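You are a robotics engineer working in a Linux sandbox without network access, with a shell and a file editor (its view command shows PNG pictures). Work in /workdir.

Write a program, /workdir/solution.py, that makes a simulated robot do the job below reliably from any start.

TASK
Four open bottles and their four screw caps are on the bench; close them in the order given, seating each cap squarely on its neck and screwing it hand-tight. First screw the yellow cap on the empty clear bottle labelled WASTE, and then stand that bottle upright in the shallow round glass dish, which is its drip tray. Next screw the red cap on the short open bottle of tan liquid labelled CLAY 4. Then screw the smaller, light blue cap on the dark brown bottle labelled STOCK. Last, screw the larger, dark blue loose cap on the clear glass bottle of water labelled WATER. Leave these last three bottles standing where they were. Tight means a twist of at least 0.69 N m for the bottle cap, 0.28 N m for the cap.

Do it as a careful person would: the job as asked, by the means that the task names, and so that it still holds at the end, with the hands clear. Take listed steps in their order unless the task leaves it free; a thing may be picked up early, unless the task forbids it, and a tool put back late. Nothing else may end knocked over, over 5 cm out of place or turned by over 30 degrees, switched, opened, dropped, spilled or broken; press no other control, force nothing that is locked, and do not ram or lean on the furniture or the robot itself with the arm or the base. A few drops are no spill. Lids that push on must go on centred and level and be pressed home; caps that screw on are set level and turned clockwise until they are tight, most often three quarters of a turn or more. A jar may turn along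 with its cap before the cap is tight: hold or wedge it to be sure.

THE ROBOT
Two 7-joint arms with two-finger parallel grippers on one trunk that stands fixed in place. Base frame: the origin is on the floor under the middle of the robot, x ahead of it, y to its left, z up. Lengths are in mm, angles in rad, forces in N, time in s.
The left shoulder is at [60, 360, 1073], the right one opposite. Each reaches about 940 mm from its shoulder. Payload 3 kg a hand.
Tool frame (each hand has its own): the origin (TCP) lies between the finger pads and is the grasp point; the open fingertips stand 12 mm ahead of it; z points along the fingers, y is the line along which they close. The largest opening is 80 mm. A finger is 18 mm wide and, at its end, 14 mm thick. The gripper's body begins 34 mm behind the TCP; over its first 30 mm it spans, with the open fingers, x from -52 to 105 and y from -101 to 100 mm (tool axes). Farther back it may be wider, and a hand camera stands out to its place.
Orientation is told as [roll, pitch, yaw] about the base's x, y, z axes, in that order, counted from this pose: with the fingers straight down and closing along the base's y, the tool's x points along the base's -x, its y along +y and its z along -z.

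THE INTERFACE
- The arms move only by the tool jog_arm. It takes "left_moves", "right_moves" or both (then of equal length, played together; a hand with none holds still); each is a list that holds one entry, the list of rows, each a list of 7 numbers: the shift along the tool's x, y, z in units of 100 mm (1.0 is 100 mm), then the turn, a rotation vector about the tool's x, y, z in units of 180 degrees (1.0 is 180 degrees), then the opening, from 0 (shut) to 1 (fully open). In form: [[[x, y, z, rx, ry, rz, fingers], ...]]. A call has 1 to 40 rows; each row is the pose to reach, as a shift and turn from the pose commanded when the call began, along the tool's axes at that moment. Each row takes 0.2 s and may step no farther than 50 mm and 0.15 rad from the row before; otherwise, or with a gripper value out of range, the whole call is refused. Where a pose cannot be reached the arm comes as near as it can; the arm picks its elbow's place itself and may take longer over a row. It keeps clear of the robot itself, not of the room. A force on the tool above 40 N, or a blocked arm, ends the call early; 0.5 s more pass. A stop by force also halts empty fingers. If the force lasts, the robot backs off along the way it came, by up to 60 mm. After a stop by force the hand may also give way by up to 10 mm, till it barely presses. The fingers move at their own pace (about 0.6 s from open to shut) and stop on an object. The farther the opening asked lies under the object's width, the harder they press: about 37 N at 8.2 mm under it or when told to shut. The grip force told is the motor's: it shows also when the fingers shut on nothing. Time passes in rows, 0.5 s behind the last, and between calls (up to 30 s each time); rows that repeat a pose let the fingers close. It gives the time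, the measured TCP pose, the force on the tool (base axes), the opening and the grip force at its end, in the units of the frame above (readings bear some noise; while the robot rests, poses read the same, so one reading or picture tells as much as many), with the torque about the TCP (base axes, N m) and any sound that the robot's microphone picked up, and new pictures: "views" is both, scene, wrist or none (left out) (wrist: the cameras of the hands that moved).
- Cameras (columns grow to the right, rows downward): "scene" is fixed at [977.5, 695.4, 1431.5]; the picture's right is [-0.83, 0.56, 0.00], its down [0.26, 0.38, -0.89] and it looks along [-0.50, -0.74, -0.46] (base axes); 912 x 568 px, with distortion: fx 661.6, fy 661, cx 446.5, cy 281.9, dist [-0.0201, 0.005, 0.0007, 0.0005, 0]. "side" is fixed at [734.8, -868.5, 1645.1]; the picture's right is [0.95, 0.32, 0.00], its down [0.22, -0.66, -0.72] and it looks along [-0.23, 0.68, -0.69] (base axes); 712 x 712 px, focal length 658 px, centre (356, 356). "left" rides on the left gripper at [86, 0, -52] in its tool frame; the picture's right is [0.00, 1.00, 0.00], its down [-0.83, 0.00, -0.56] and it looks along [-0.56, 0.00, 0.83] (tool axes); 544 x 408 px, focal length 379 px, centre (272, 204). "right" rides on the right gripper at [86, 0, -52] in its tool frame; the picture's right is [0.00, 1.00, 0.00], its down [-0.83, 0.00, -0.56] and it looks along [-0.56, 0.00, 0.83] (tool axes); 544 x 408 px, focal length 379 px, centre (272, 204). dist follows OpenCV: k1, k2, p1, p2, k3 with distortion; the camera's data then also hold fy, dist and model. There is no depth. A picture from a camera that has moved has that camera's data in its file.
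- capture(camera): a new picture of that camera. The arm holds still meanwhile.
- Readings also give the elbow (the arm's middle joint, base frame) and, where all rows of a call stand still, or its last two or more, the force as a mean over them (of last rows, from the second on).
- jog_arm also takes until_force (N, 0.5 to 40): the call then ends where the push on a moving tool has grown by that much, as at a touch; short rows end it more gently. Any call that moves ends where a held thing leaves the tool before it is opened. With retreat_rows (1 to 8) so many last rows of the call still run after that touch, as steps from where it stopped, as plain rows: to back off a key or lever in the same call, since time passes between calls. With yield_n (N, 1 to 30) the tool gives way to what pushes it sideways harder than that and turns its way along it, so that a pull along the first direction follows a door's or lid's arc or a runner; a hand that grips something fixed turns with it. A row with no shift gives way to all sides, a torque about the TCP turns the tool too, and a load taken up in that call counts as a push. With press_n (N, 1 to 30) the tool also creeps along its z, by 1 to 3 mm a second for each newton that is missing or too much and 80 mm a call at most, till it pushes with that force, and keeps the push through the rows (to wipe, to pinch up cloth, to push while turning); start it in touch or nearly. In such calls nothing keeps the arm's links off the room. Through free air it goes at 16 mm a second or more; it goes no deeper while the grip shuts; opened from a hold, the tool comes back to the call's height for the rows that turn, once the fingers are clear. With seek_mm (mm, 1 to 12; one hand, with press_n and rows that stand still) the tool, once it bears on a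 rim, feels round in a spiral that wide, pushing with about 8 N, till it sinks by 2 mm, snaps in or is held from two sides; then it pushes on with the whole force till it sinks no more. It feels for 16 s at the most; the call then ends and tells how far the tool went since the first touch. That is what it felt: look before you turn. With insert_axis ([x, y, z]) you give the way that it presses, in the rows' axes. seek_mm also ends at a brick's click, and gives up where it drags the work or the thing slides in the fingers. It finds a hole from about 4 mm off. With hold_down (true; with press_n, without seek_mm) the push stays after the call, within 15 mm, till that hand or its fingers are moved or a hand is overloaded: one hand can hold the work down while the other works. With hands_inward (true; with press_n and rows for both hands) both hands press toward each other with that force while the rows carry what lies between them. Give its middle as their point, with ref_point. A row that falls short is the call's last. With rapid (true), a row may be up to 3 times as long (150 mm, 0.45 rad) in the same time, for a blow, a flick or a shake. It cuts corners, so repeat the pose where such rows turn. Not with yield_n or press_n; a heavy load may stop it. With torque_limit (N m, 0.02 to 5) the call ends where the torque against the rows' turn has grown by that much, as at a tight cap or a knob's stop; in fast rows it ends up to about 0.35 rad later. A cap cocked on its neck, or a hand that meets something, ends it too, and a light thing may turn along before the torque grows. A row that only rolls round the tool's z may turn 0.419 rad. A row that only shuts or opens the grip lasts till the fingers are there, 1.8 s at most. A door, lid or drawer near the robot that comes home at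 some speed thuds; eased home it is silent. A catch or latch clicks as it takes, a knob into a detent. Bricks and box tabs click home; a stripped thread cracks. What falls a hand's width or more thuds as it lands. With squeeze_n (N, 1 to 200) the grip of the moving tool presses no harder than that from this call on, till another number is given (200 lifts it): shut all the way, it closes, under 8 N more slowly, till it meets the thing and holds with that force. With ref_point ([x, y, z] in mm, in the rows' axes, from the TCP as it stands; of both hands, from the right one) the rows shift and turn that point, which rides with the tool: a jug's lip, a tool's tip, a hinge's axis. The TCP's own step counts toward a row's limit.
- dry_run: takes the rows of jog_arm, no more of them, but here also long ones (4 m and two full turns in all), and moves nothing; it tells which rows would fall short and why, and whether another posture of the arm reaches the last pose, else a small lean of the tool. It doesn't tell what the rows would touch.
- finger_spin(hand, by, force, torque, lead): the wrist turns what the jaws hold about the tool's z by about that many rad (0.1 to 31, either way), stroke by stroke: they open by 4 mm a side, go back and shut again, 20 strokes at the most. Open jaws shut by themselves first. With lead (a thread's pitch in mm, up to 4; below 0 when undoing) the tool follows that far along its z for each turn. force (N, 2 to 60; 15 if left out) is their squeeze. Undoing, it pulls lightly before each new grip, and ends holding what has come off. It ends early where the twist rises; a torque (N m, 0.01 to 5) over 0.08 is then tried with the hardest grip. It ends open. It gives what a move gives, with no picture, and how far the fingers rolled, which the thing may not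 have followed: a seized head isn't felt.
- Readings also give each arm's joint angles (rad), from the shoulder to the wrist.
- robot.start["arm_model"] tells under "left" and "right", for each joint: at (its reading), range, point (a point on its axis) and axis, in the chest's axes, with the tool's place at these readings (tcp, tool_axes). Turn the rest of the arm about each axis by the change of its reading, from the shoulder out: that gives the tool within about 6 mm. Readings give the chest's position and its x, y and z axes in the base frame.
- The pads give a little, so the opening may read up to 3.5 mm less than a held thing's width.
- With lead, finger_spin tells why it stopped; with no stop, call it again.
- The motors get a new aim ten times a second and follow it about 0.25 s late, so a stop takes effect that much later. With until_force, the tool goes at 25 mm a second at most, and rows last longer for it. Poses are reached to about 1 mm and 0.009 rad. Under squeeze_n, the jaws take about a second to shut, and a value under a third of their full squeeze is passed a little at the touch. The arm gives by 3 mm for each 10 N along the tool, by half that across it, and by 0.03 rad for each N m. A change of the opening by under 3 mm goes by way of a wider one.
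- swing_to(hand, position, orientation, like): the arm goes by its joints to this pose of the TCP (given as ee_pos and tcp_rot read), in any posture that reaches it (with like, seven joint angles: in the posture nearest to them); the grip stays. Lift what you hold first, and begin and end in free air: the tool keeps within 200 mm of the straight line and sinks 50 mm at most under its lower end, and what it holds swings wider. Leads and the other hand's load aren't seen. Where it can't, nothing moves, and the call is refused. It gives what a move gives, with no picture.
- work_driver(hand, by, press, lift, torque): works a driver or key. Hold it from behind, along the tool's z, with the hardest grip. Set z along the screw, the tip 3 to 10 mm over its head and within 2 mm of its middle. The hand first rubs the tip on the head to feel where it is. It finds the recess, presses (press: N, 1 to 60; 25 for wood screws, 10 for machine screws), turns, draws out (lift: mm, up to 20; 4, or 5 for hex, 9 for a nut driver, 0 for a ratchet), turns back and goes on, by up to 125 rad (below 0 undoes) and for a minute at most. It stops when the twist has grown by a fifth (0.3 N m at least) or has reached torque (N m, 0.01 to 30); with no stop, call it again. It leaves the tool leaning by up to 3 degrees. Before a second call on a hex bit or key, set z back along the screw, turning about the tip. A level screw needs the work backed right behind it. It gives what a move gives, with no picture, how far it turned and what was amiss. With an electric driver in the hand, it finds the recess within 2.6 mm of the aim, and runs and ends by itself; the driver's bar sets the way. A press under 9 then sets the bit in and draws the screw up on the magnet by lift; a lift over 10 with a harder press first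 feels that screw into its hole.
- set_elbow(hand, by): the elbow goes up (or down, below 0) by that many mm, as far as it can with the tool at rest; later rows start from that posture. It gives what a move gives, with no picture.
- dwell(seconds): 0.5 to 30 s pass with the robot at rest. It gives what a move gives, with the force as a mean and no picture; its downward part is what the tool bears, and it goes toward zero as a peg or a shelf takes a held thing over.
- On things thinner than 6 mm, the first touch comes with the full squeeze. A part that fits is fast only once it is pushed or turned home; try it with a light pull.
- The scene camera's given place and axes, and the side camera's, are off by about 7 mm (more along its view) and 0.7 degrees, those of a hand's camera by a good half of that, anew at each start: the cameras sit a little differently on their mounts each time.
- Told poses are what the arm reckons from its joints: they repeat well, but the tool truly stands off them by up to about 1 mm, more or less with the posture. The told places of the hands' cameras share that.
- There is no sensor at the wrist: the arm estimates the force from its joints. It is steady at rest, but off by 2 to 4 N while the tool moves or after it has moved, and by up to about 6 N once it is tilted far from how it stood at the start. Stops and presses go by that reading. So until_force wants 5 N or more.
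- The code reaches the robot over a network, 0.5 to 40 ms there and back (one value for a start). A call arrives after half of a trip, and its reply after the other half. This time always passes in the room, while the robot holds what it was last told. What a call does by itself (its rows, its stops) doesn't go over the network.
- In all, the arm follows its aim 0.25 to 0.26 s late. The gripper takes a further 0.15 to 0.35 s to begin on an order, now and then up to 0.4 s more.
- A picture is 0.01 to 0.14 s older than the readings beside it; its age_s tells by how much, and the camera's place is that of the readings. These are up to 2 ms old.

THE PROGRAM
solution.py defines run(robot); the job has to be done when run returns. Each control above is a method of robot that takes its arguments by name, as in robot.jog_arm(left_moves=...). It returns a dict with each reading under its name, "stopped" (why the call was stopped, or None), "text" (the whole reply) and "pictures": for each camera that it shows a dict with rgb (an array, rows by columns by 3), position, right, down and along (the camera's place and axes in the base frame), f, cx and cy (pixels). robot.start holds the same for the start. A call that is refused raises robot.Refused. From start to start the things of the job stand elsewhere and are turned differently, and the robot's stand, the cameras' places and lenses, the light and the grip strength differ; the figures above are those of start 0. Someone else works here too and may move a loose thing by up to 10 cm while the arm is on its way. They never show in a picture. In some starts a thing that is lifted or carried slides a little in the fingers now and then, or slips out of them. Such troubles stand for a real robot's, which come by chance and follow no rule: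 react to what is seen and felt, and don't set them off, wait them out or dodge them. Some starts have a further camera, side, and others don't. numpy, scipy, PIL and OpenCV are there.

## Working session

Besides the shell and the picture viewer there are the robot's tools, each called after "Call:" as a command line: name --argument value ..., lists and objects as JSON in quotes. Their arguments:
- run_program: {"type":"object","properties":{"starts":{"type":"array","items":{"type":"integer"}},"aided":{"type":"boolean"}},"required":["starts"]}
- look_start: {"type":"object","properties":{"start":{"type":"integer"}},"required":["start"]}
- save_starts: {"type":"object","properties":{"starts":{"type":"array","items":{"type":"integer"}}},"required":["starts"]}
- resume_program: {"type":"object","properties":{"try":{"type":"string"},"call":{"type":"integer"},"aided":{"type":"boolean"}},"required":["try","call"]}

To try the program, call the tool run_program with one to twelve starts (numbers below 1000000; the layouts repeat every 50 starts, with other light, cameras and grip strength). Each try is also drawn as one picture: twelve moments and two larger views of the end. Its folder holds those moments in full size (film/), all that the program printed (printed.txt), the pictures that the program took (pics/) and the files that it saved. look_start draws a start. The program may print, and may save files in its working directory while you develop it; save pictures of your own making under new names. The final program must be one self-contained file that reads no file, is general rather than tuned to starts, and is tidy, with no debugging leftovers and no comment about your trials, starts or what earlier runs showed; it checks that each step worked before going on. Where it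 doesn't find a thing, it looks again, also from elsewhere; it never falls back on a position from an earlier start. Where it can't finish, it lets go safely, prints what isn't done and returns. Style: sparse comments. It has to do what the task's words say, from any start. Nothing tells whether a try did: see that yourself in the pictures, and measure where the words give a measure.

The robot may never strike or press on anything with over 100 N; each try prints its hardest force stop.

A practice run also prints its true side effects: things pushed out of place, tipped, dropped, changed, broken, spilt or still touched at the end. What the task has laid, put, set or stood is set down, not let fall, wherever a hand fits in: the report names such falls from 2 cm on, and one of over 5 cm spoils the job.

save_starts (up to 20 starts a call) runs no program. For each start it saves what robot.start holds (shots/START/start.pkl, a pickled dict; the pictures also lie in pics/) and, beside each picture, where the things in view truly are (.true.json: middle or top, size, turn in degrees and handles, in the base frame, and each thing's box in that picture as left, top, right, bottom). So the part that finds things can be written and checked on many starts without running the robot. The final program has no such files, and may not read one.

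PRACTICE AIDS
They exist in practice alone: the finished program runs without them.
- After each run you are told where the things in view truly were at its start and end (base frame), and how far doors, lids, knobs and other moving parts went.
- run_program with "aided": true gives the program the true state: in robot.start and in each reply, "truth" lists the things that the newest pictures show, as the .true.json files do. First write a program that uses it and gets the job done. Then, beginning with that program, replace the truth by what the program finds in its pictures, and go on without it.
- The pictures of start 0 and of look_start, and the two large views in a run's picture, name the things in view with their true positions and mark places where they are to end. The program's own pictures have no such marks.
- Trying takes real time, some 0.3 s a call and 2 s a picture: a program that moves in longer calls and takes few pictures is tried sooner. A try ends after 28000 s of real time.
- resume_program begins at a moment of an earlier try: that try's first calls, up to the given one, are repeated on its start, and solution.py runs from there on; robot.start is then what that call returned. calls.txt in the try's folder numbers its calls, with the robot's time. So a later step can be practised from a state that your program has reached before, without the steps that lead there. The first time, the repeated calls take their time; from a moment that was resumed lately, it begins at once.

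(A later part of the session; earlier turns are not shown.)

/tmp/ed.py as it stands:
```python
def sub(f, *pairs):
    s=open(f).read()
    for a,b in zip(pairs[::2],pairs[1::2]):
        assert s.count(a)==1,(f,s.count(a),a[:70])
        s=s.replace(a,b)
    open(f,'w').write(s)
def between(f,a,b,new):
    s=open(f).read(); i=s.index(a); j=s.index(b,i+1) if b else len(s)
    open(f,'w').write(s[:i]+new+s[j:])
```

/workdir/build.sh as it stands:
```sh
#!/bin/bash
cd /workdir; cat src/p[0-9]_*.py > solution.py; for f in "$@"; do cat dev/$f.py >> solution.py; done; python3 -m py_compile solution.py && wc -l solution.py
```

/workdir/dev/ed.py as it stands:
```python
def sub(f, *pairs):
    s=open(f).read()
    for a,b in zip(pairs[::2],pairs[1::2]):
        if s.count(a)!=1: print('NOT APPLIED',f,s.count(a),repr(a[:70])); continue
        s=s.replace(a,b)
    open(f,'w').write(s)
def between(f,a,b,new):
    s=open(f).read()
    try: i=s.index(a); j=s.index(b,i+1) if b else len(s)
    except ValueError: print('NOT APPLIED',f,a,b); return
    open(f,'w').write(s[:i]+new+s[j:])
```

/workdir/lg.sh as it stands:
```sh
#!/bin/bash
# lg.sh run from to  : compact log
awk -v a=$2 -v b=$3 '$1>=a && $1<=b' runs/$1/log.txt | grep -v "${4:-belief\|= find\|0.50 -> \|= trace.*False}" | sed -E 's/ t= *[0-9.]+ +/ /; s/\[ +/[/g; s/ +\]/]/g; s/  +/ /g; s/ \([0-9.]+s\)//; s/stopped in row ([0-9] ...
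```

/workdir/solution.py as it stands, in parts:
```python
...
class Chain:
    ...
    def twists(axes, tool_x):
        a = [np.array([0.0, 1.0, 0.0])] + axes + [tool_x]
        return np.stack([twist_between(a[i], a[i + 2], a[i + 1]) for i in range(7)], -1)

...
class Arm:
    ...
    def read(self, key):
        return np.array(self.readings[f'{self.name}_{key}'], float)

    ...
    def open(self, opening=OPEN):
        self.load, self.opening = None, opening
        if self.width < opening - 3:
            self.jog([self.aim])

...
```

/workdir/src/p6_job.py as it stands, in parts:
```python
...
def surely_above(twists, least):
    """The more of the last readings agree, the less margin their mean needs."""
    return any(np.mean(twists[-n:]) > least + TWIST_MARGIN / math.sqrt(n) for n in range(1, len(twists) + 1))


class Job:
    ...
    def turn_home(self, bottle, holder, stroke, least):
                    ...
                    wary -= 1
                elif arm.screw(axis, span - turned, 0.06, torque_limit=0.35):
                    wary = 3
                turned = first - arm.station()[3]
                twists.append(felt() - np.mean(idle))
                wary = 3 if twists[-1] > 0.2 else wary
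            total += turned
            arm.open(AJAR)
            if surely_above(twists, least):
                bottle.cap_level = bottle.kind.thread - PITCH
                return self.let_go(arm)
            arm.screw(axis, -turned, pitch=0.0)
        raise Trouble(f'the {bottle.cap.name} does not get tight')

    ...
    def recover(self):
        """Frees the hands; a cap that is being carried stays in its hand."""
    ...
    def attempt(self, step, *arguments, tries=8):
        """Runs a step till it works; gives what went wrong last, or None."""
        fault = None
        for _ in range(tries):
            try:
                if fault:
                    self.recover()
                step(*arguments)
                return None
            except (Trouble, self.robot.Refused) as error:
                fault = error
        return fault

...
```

View /workdir/v/pm.png

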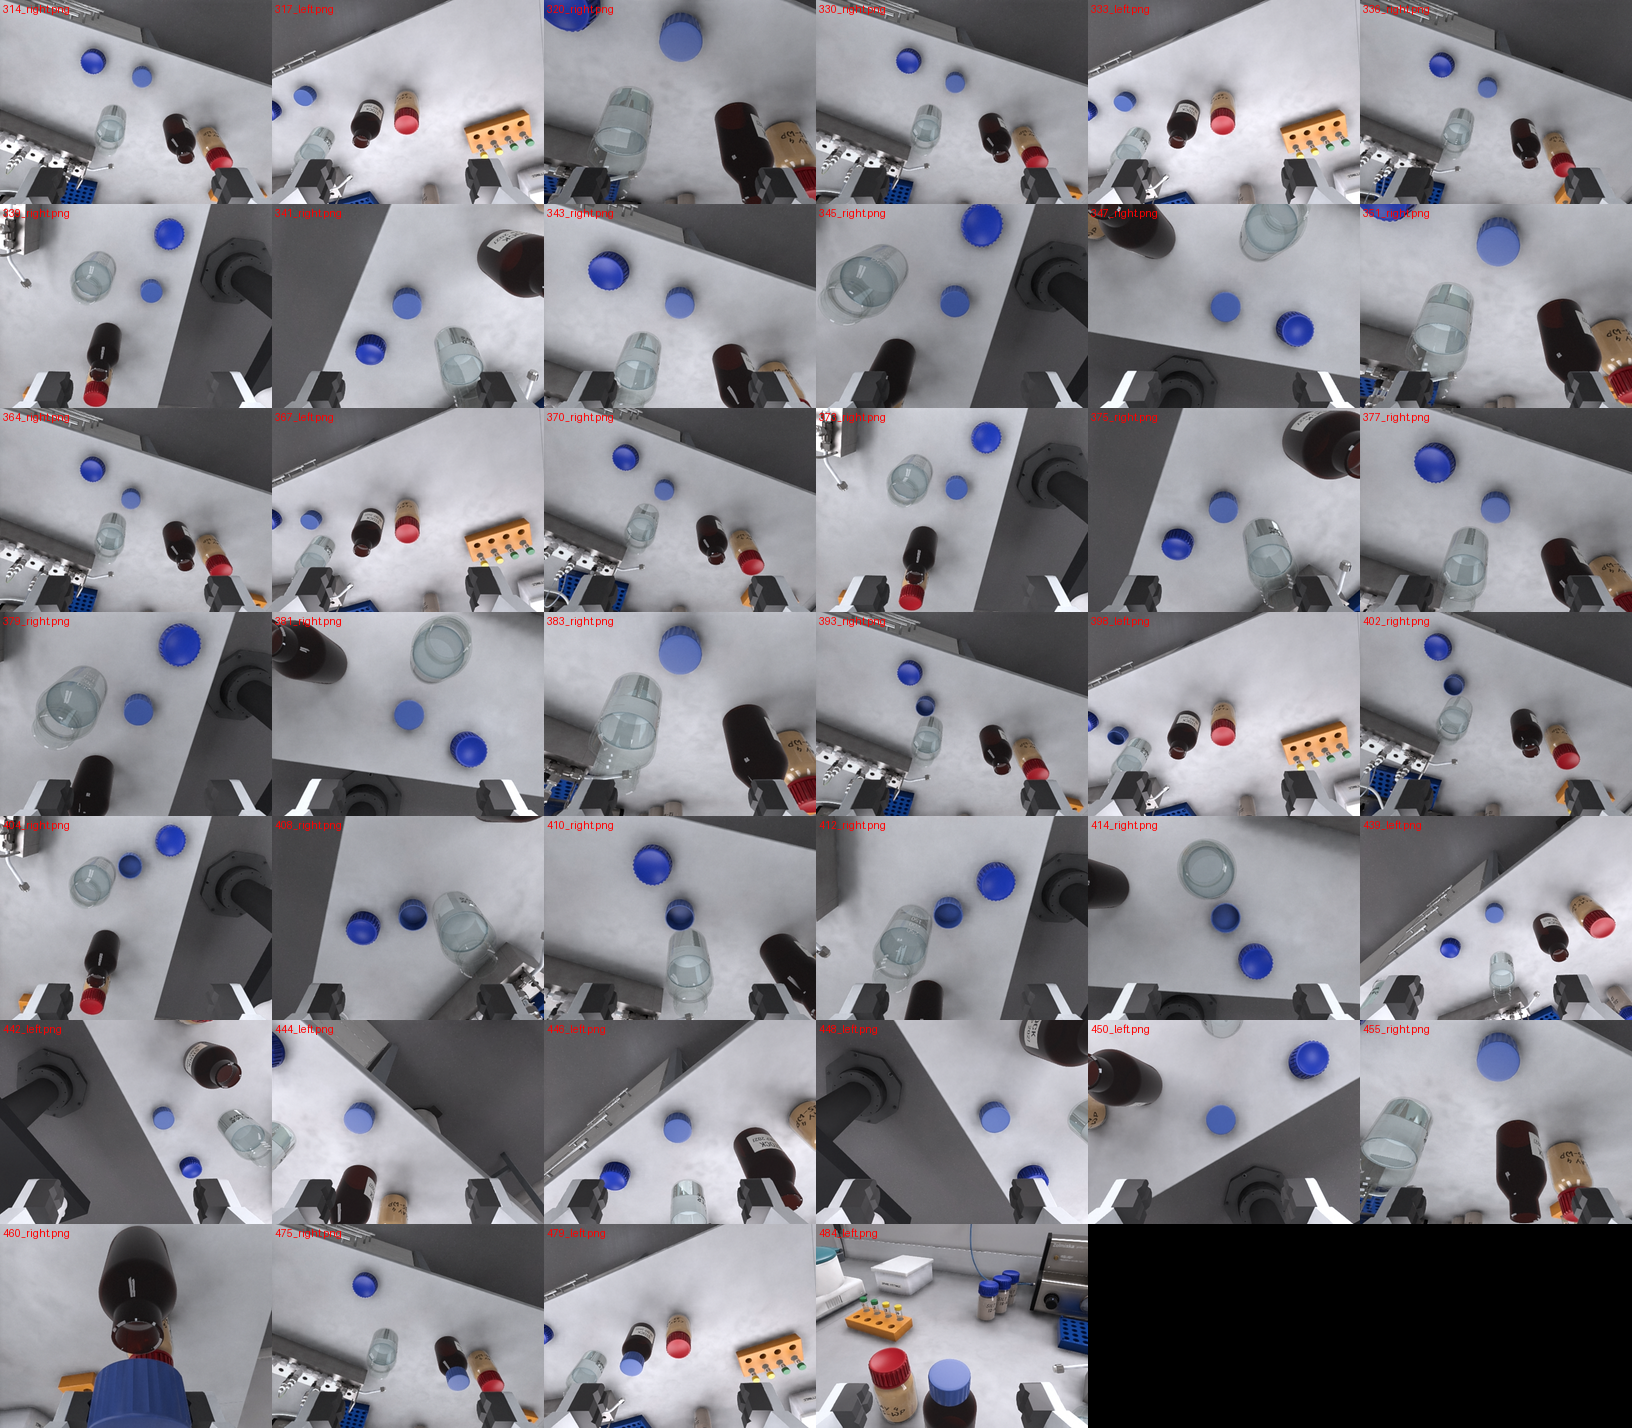

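```bash
cd /workdir && ./build.sh dbg; cat dev/dbg.py | head -90; awk '$1>=282 && $1<=350' runs/033_start37/calls.txt | tr '\n' ';' | sed 's/ s jog_arm//g'
```

```text
1998 solution.py


# ---- development tracing
import time as _time, pickle as _pickle, traceback as _tb
np.set_printoptions(precision=2, suppress=True, linewidth=220)
_log = open('log.txt', 'w'); _S = {'n': 0, 'views': [], 'truth': {}}
def L(*a):
    print(f"{_S['n']:3d} t={_S.get('t', 0):6.1f}", *a, file=_log, flush=True)
def _f(x):
    if isinstance(x, Thing): return f'{x.name}@{x.xy}^{x.foot:.1f}'
    if isinstance(x, Arm): return x.name
    if isinstance(x, Stroke): return f'Stroke({x.arm.name} tilt {math.degrees(x.tilt):.0f} {math.degrees(x.first):.0f}..{math.degrees(x.last):.0f})'
    if isinstance(x, Hold): return f'Hold({x.arm.name} az {math.degrees(x.azimuth):.0f} h {x.height} so {x.standoff} q {x.posture[-1]})'
    if isinstance(x, Route): return f'Route({x.arm.name} tilt {math.degrees(x.tilt):.0f} off {math.degrees(x.offset):.0f} lift {x.lift} {x.path[0]}->{x.path[-1]} n{len(x.path)})'
    if isinstance(x, View): return f'view{x.n}'
    if isinstance(x, float): return f'{x:.2f}'
    if isinstance(x, (tuple, list)): return '(' + ', '.join(map(_f, x[:8])) + ')'
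    if callable(x): return 'fn'
    return str(x)
def _trace(cls, name, enter=True):
    fn = cls[name] if isinstance(cls, dict) else getattr(cls, name)
    def w(*a, **k):
        b = a if isinstance(cls, dict) else a[1:]
        s = ' '.join(map(_f, b[:1] if name in ('belief', 'find', 'capping', 'find_fallen') else b))
        if enter: L('>>', name, s)
        try: r = fn(*a, **k)
        except Exception as e:
            if not getattr(e, 'logged', 0):
                e.logged = 1; L('!! TROUBLE', name, repr(e)); print('!!', _S['n'], name, e)
            raise
        if not enter and r is not None: L('  =', name, s, '->', _f(r), _f(b[0]) if name in ('confirm', 'trace') else '')
        return r
    if isinstance(cls, dict): cls[name] = w
    else: setattr(cls, name, w)
for n in [n for n in vars(Job) if not n.startswith('_') and n not in ('plan', 'steps', 'attempt')]: _trace(Job, n)
for n in ('survey', 'study', 'review', 'overlook'): _trace(Scene, n)
for n in ('confirm', 'trace', 'seek_fallen', 'gauge_cap', 'best_level', 'left_behind'): _trace(Scene, n, False)
for n in ('capping', 'tightening', 'route', 'fallen_grip'): _trace(Planner, n, False)
for n in ('find', 'find_fallen'): _trace(globals(), n, False)
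_sa = surely_above
def surely_above(twists, least):
    r = _sa(twists, least)
    if r and _S.get('tw') is not twists: _S['tw'] = twists; L('TIGHT', np.array(twists[-4:]))
    return r
_look = Arm.look
def _look2(self):
    v = _look(self); v.n = _S['n']
    job = _S['job']
    _S['views'].append(dict(n=v.n, arm=self.name, pic={k: x for k, x in self.readings['pictures'][self.name].items() if k != 'rgb'}, tcp=self.tcp, tool=self.tool, width=self.width, mount=self.mount.copy(), load=self.load and self.load.name,
        things=[(t.name, t.xy, t.foot, t.cap and t.cap.name, t.cap_level) for t in job.scene.things], truth=self.readings.get('truth')))
    cv2.imwrite(f'view{v.n:03d}.png', np.asarray(self.readings['pictures'][self.name]['rgb'])[..., ::-1])
    return v
Arm.look = _look2
_init = Job.__init__
def _init2(self, robot): _init(self, robot); _S['job'] = self
Job.__init__ = _init2
class _Spy:
    def __init__(s, robot): s.r = robot; s.start = robot.start; s.Refused = robot.Refused
    def __getattr__(s, name):
        def call(**k):
            t0 = _time.time(); r = getattr(s.r, name)(**k); _S['n'] += 1; _S['t'] = r.get('time_s', 0)
            h = k.get('hand') or ('left' if 'left_moves' in k else 'right'); o = 'left' if h == 'right' else 'right'
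            rows = k.get(h + '_moves', [[]])[0]
            g = lambda key, h=h: np.array(r[f'{h}_{key}'])
            opts = {a: b for a, b in k.items() if 'moves' not in a and a not in ('position', 'orientation', 'like', 'hand')}
            extra = f" | other F={g('ft_force', o)} M={g('moment', o)} q={g('joint angles')}" if _S['job'].holding else ''
            snd = [l for l in r['text'].split('\n') if not l.startswith(('left_', 'right_', 'chest', 'time_s')) and 'joints allow' not in l and 'png' not in l and l.strip()]
            L(f"     {name[:3]} {h[0]} {len(rows)} {opts or ''} p={g('ee_pos')} r={np.degrees(g('tcp_rot')).round(1)} F={g('ft_force')} M={g('moment')} w={g('gripper_width')} g={g('grip_force')} q3={g('joint angles')[2]:.1f}{extra} {[x[:110] for x in snd] or ''} ({_time.time() - t0:.1f}s)")
            for t in r.get('truth') or []:
                if t['name'] in ('cap', 'petri dish', 'waste bottle', 'water bottle', 'lab bottle', 'sample bottle', 'bottle cap') and 'views' in k:
                    key = (t['name'], tuple(t['centre']), t.get('yaw'), t.get('tilt'))
                    if key not in _S['truth']: _S['truth'][key] = 1; L('        TRUE', *key, t.get('foot_top_z'))
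            return r
        return call
_run = run
def run(robot):
    t0 = _time.time()
    try: _run(_Spy(robot))
    except Exception: L(_tb.format_exc()); print(_tb.format_exc()[-600:])
    job = _S['job']; L('mounts', [a.mount for a in job.arms]); print('real %.0f s, cpu %.0f s, calls %d, views %d' % (_time.time() - t0, _time.process_time(), _S['n'], len(_S['views'])))
    _pickle.dump(dict(views=_S['views'], top=job.scene.bench.top, height=job.scene.bench.height), open('views.pkl', 'wb'))
282 570.8;283 571.9;284 576.2;285 576.9;286 580.2;287 581.1;288 584.6;289 586.9;290 587.8;291 590.2;292 593.5;293 594.5;294 597.0;295 597.9;296 605.2;297 606.1;298 608.6;299 609.5;300 612.2;301 613.1;302 616.0;303 617.0;304 623.0;305 624.2;306 624.9;307 625.8;308 633.0;309 633.7;310 635.3;311 637.4;312 638.7;313 639.8;314 640.5;315 644.9;316 645.6;317 648.9;318 649.6;319 650.5;320 654.0;321 656.3;322 657.2;323 659.8;324 663.3;325 664.2;326 666.7;327 667.6;328 675.6;329 676.5;330 679.0;331 679.9;332 682.5;333 683.4;334 686.3;335 687.2;336 693.8;337 694.7;338 701.9;339 702.6;340 704.2;341 706.6;342 708.1;343 709.0;344 713.6;345 716.9;346 717.8;347 721.3;348 722.0;349 724.3;350 725.0;
```

Call:
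run_program --starts '[37]'

```text
start 37: the program ran to its end; ended at 945 s after 481 calls; force stops 0; side effects: none; picture: runs/034_start37/film.png
truly, at the start (base frame, mm): waste bottle middle [639.0, -50.0, 970.0], turned -44.0 degrees; petri dish middle [661.0, -563.0, 907.0], turned -48.0 degrees; sample bottle middle [786.0, 76.0, 957.0], turned -75.0 degrees; lab bottle middle [777.0, -26.0, 968.0], turned -138.0 degrees; water bottle middle [802.0, -197.0, 970.0], turned 170.0 degrees; bottle cap middle [670.0, -280.0, 913.0], turned -90.0 degrees; cap middle [670.0, -160.0, 913.0], turned -90.0 degrees; bottle cap middle [680.0, 180.0, 915.0], turned -90.0 degrees; medium capillary tube middle [950.0, -329.0, 1072.0]; long capillary tube middle [923.0, -446.0, 1072.0]; green capillary tube middle [934.0, -393.0, 1037.0]; gas manifold middle [922.0, -315.0, 994.0], turned -90.0 degrees; bottle cap middle [750.0, 260.0, 913.0], turned -90.0 degrees; vial head middle [961.0, -346.0, 1000.0], turned -90.0 degrees; vial head middle [969.0, -283.0, 998.0], turned -90.0 degrees; vial head middle [947.0, -407.0, 995.0], turned -90.0 degrees
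truly, at the end (base frame, mm): waste bottle middle [660.0, -563.0, 974.0], turned -92.0 degrees; petri dish middle [661.0, -563.0, 907.0], turned -48.0 degrees; sample bottle middle [786.0, 76.0, 957.0], turned -70.0 degrees; lab bottle middle [774.0, -26.0, 968.0], turned -147.0 degrees; water bottle middle [800.0, -197.0, 970.0], turned 168.0 degrees; bottle cap middle [660.0, -563.0, 1034.0], turned -105.0 degrees
truly, parts that move: centrifuge mains switch turns from -12 (shut) to 12 (open) degrees: -12 at the start, -12 to -12 on the way, -12 at the end; top drawer slides from 0 (shut) to 475 (open) mm: 0 at the start, 0 to 0 on the way, 0 at the end
!! 184 carry the CLAY 4 bottle slipped out of the fingers
All four bottles are closed.
real 1256 s, cpu 40 s, calls 481, views 82
```

```bash
cd /workdir && grep -n "grip right light blue" runs/034_start37/log.txt | cut -c1-80; n=$(grep "grip right light blue" runs/034_start37/log.txt | head -1 | awk '{print $1}'); grep -E "^($((n))|$((n+1))|$((n+2))|$((n+3))|$((n+4))|$((n+5))|$((n+6))) " runs/034_start37/log.txt | cut -c1-260; awk '$1>=270 && $1<=284' runs/033_start37/calls.txt | tr '\n' ';' | sed 's/ s jog_arm//g'; W=260 ./lg.sh 034_start37 180 186
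cat > dev/show.py <<'E'
def run(robot):
    print(robot.start['text'][:1500])
E
./build.sh show
```

```text
562:301 t= 586.1 >> grip right light blue cap@[ 670.59 -158.45]^0.0 [ 670.59 -15
301 t= 586.1      jog r 2 {'views': 'wrist'} p=[ 668.2 -159.5 1083.7] r=[ 0.1 -9.9 18.3] F=[-1.3  0.5 -1.2] M=[-0.06 -0.21 -0.13] w=79.9 g=0.1 q3=0.4  (1.9s)
301 t= 586.1   = confirm light blue cap@[ 669.18 -159.35]^0.0 view301 -> True light blue cap@[ 670.59 -158.45]^0.0
301 t= 586.1 >> grip right light blue cap@[ 670.59 -158.45]^0.0 [ 670.59 -158.45  919.  ]
302 t= 593.4      jog r 4 {'until_force': 9} p=[ 669.7 -158.2  917.9] r=[ 0.1 -9.9 18.3] F=[-1.7  0.5  0. ] M=[-0.01 -0.18  0.  ] w=71.6 g=0.1 q3=0.4  (5.0s)
303 t= 595.0      jog r 1  p=[ 669.6 -158.3  917.4] r=[ 0.1 -9.9 18.4] F=[-0.1  0.6  0.5] M=[-0.01 -0.07 -0.01] w=45.7 g=28.1 q3=0.4  (1.6s)
303 t= 595.0 >> seat Stroke(right tilt -10 75..-25) light blue cap@[ 670.45 -158.02]^0.0 STOCK bottle@[776.13 -25.89]^0.0
303 t= 595.0 >> hover right STOCK bottle@[776.13 -25.89]^0.0 1.31 -0.17
304 t= 598.1      jog r 13  p=[ 774.4  -25.9 1088.9] r=[  0.2 -10.   75.2] F=[ 2.1 -0.1  0.1] M=[-0.05  0.18 -0.01] w=45.7 g=27.4 q3=0.6  (4.4s)
305 t= 598.9      jog r 1  p=[ 775.2  -26.2 1090.9] r=[  0.1 -10.1  75. ] F=[ 2.8  1.7 -1.1] M=[-0.2   0.29  0.  ] w=45.7 g=28.2 q3=0.6  (0.9s)
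306 t= 599.8      jog r 2 {'views': 'wrist'} p=[ 775.2  -26.4 1091.1] r=[  0.1 -10.1  75. ] F=[ 2.3  1.5 -0.7] M=[-0.15  0.24 -0.02] w=45.7 g=28.0 q3=0.6  (1.6s)
306 t= 599.8   = confirm STOCK bottle@[776.13 -25.89]^0.0 view306 -> True STOCK bottle@[775.8  -24.83]^0.0
306 t= 599.8   = gauge_cap right view306 -> True 
307 t= 601.4      jog r 1 {'until_force': 9} p=[ 776.1  -26.6 1067.5] r=[  0.1 -10.1  75. ] F=[ 0.5 -2.  -0.7] M=[ 0.31  0.05 -0.12] w=45.7 g=28.2 q3=0.6  (1.9s)
270 539.4;271 542.7;272 543.6;273 547.1;274 549.7;275 551.4;276 553.8;277 557.9;278 558.8;279 566.0;280 567.6;281 569.5;282 570.8;283 571.9;284 576.2;180 l 1 p=[786.8 74.8 1012.8] r=[-0.2 -9.9 -21.3] F=[-0.2 0.4 -0.5] M=[0.03 -0.11 0.06] w=55.4 g=28.3 q3=0.5
181 l 3 p=[786.8 73.6 1029.4] r=[-0.1 -9.8 -21.3] F=[-1.2 1.8 -5.5] M=[-0.19 -0.19 -0.07] w=55.4 g=28.0 q3=0.5
182 l 2 view p=[786.9 73.9 1029.4] r=[-0.1 -9.9 -21.3] F=[-1.2 1.8 -4.9] M=[-0.14 -0.21 -0.11] w=55.4 g=27.5 q3=0.5
182 = best_level CLAY 4 bottle@[786.94 74.]^0.0 [0. 5.53 11.07 16.6] view182 -> (CLAY 4 bottle@[786.24 73.89]^16.6, 0.84) 
182 = left_behind CLAY 4 bottle@[786.94 74.]^16.6 0.00 view182 -> False 
183 l 1 p=[786.9 73.9 1029.4] r=[-0.1 -9.9 -21.3] F=[-1.8 1. -4.1] M=[-0.05 -0.27 -0.07] w=55.4 g=28.3 q3=0.5
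184 l 4 p=[739.6 69. 1032.3] r=[0.2 -10. -22.8] F=[-1.7 -0.7 1.3] M=[0.07 0.04 0.05] w=0.0 g=22.1 q3=0.5 ['stopped in row 4 (left hand): the held thing left the tool; the commanded pose is now the measured one']
184 !! TROUBLE carry Trouble('the CLAY 4 bottle slipped out of the fingers')
184 >> recover 
184 >> let_go left
185 l 1 p=[739.7 69.5 1032.2] r=[0.2 -10. -22.8] F=[-1.2 0.3 0.3] M=[-0.11 -0.05 -0.06] w=72.4 g=0.3 q3=0.5
186 l 3 p=[739.3 70. 1084.3] r=[0.2 -10.1 -22.8] F=[0.8 0.6 -1.9] M=[-0.04 0.07 0.12] w=72.4 g=0.0 q3=0.5
1919 solution.py
```

Call:
resume_program --try "033_start37" --call 310

```text
start 37: the program ran to its end; ended at 635 s after 0 calls; force stops 0; side effects: stock bottle/cap is still touched; picture: runs/035_start37/film.png
truly, at the start (base frame, mm): waste bottle middle [639.0, -50.0, 970.0], turned -44.0 degrees; petri dish middle [661.0, -563.0, 907.0], turned -48.0 degrees; sample bottle middle [786.0, 76.0, 957.0], turned -75.0 degrees; lab bottle middle [777.0, -26.0, 968.0], turned -138.0 degrees; water bottle middle [802.0, -197.0, 970.0], turned 170.0 degrees; bottle cap middle [670.0, -280.0, 913.0], turned -90.0 degrees; cap middle [670.0, -160.0, 913.0], turned -90.0 degrees; bottle cap middle [680.0, 180.0, 915.0], turned -90.0 degrees; medium capillary tube middle [950.0, -329.0, 1072.0]; long capillary tube middle [923.0, -446.0, 1072.0]; green capillary tube middle [934.0, -393.0, 1037.0]; gas manifold middle [922.0, -315.0, 994.0], turned -90.0 degrees; bottle cap middle [750.0, 260.0, 913.0], turned -90.0 degrees; vial head middle [961.0, -346.0, 1000.0], turned -90.0 degrees; vial head middle [969.0, -283.0, 998.0], turned -90.0 degrees; vial head middle [947.0, -407.0, 995.0], turned -90.0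 degrees
truly, at the end (base frame, mm): waste bottle middle [660.0, -564.0, 974.0], turned -94.0 degrees; petri dish middle [661.0, -563.0, 907.0], turned -48.0 degrees; sample bottle middle [787.0, 75.0, 957.0], turned -81.0 degrees; lab bottle middle [777.0, -26.0, 968.0], turned -138.0 degrees; water bottle middle [802.0, -197.0, 970.0], turned 170.0 degrees; cap middle [687.0, -159.0, 913.0], turned -58.0 degrees; bottle cap middle [670.0, -280.0, 913.0], turned -90.0 degrees; bottle cap middle [787.0, 75.0, 1001.0], turned -41.0 degrees; gas manifold middle [922.0, -315.0, 994.0], turned -90.0 degrees; vial head middle [969.0, -283.0, 998.0], turned -90.0 degrees; glass vial middle [959.0, -346.0, 958.0], turned -90.0 degrees; aluminium vial block middle [935.0, -389.0, 957.0], turned -100.0 degrees; vial head middle [961.0, -346.0, 1000.0], turned -90.0 degrees; medium capillary tube middle [950.0, -329.0, 1072.0]; green capillary tube middle [934.0, -393.0, 1037.0]; glass vial middle [948.0, -407.0, 958.0], turned -90.0 degrees
truly, parts that move: centrifuge mains switch turns from -12 (shut) to 12 (open) degrees: -12 at the start, -12 to -12 on the way, -12 at the end; top drawer slides from 0 (shut) to 475 (open) mm: 0 at the start, 0 to 0 on the way, 0 at the end
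time_s: 635.3
left_ee_pos: [478.7, 457.8, 1290.9]
left_tcp_rot: [-0.002, 0.004, 0.225]
left_ft_force: [-1.6, -0.1, -2.3]
left_mean force: [-1.66, 0.66, -1.8]
left_moment: [0.28, -0.09, -0.05]
left_gripper_width: 72.0
left_grip_force: 0.0
left_joint angles: [-0.56, -0.384, 0.253, 1.89, 0.096, 1.628, -0.093]
left_elbow: [34.0, 319.0, 1396.1]
right_ee_pos: [687.0, -159.3, 919.5]
right_tcp_rot: [-0.002, -0.173, 0.314]
right_ft_force: [-2.0, 0.7, -1.5]
right_mean force: [-1.23, -0.1, -1.34]
right_moment: [-0.12, -0.18, -0.09]
right_gripper_width: 45.4
right_grip_force: 28.1
right_joint angles: [-0.08, 0.475, 0.412, 1.922, -0.309, 0.628, 0.197]
right_elbow: [272.9, -344.0, 1319.9]
right joints allow a turn about the tool's z of: [2.618, -4.189]
chest position: [-0.0, 0.1, 1072.9]
chest axes: [[1.0, 0.0, 0.0], [0.0, 1.0, 0.0], [0.0, 0.0, 1.0]]
```

Call:
resume_program --try "033_start37" --call 311

```text
start 37: the program ran to its end; ended at 638 s after 0 calls; force stops 0; side effects: stock bottle/cap is still touched; picture: runs/036_start37/film.png
truly, at the start (base frame, mm): waste bottle middle [639.0, -50.0, 970.0], turned -44.0 degrees; petri dish middle [661.0, -563.0, 907.0], turned -48.0 degrees; sample bottle middle [786.0, 76.0, 957.0], turned -75.0 degrees; lab bottle middle [777.0, -26.0, 968.0], turned -138.0 degrees; water bottle middle [802.0, -197.0, 970.0], turned 170.0 degrees; bottle cap middle [670.0, -280.0, 913.0], turned -90.0 degrees; cap middle [670.0, -160.0, 913.0], turned -90.0 degrees; bottle cap middle [680.0, 180.0, 915.0], turned -90.0 degrees; medium capillary tube middle [950.0, -329.0, 1072.0]; long capillary tube middle [923.0, -446.0, 1072.0]; green capillary tube middle [934.0, -393.0, 1037.0]; gas manifold middle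 [922.0, -315.0, 994.0], turned -90.0 degrees; bottle cap middle [750.0, 260.0, 913.0], turned -90.0 degrees; vial head middle [961.0, -346.0, 1000.0], turned -90.0 degrees; vial head middle [969.0, -283.0, 998.0], turned -90.0 degrees; vial head middle [947.0, -407.0, 995.0], turned -90.0 degrees
truly, at the end (base frame, mm): waste bottle middle [660.0, -564.0, 974.0], turned -94.0 degrees; petri dish middle [661.0, -563.0, 907.0], turned -48.0 degrees; sample bottle middle [787.0, 75.0, 957.0], turned -81.0 degrees; lab bottle middle [777.0, -26.0, 968.0], turned -138.0 degrees; water bottle middle [802.0, -197.0, 970.0], turned 170.0 degrees; cap middle [776.0, -27.0, 1084.0], turned -1.0 degrees; bottle cap middle [787.0, 75.0, 1001.0], turned -41.0 degrees; vial head middle [969.0, -283.0, 998.0], turned -90.0 degrees; tube cap middle [989.0, 220.0, 966.0], turned -90.0 degrees; medium capillary tube middle [950.0, -329.0, 1072.0]; sample tube middle [989.0, 220.0, 936.0], turned -90.0 degrees; gas manifold middle [922.0, -315.0, 994.0], turned -90.0 degrees; tube cap middle [989.0, 260.0, 966.0], turned -90.0 degrees; vial head middle [961.0, -346.0, 1000.0], turned -90.0 degrees; bottle cap middle [1142.0, 20.0, 995.0], turned -30.0 degrees; sample tube middle [989.0, 260.0, 936.0], turned -90.0 degrees
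time_s: 638.5
left_ee_pos: [479.0, 457.7, 1290.9]
left_tcp_rot: [-0.002, 0.004, 0.225]
left_ft_force: [0.1, 2.4, 1.7]
left_moment: [-0.18, 0.0, 0.01]
left_gripper_width: 72.0
left_grip_force: 0.1
left_joint angles: [-0.56, -0.384, 0.253, 1.89, 0.094, 1.628, -0.093]
left_elbow: [34.0, 319.0, 1396.0]
right_ee_pos: [775.5, -26.3, 1090.0]
right_tcp_rot: [0.0, -0.171, 1.314]
right_ft_force: [0.4, -0.3, -1.7]
right_moment: [0.18, 0.11, -0.06]
right_gripper_width: 45.4
right_grip_force: 28.0
right_joint angles: [0.157, 0.918, 0.579, 0.744, -0.33, 1.447, -0.785]
right_elbow: [341.8, -270.2, 1210.0]
right joints allow a turn about the tool's z of: [2.967, -2.967]
chest position: [0.2, -0.0, 1072.9]
chest axes: [[1.0, 0.0, -0.0002], [0.0, 1.0, 0.0001], [0.0002, -0.0001, 1.0]]
```

```bash
cd /workdir && python3 - <<'E'
exec(open('dev/ed.py').read())
sub('src/p6_job.py',"""                if fault:
                    self.recover()
""","""                if fault:
                    print(f'Trying again: {fault}.')
                    self.recover()
""")
sub('src/p6_job.py',"""            if surely_above(twists, least):
                bottle.cap_level""","""            if surely_above(twists, least):
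                print(f'The {bottle.cap.name} is tight at about {twists[-1]:.2f} N m.')
                bottle.cap_level""")
E
./build.sh; python3 dev/lint.py; diff solution.py dev/final_candidate_1.py; cp solution.py dev/final_candidate_2.py; md5sum solution.py
```

```text
1919 solution.py
unused local refine mount
unused local refine mount
unused attrs set()
1813d1812
<                 print(f'The {bottle.cap.name} is tight at about {twists[-1]:.2f} N m.')
1875d1873
<                     print(f'Trying again: {fault}.')
72617f96afcf7871bf6a7b0dd2551f99  solution.py
```

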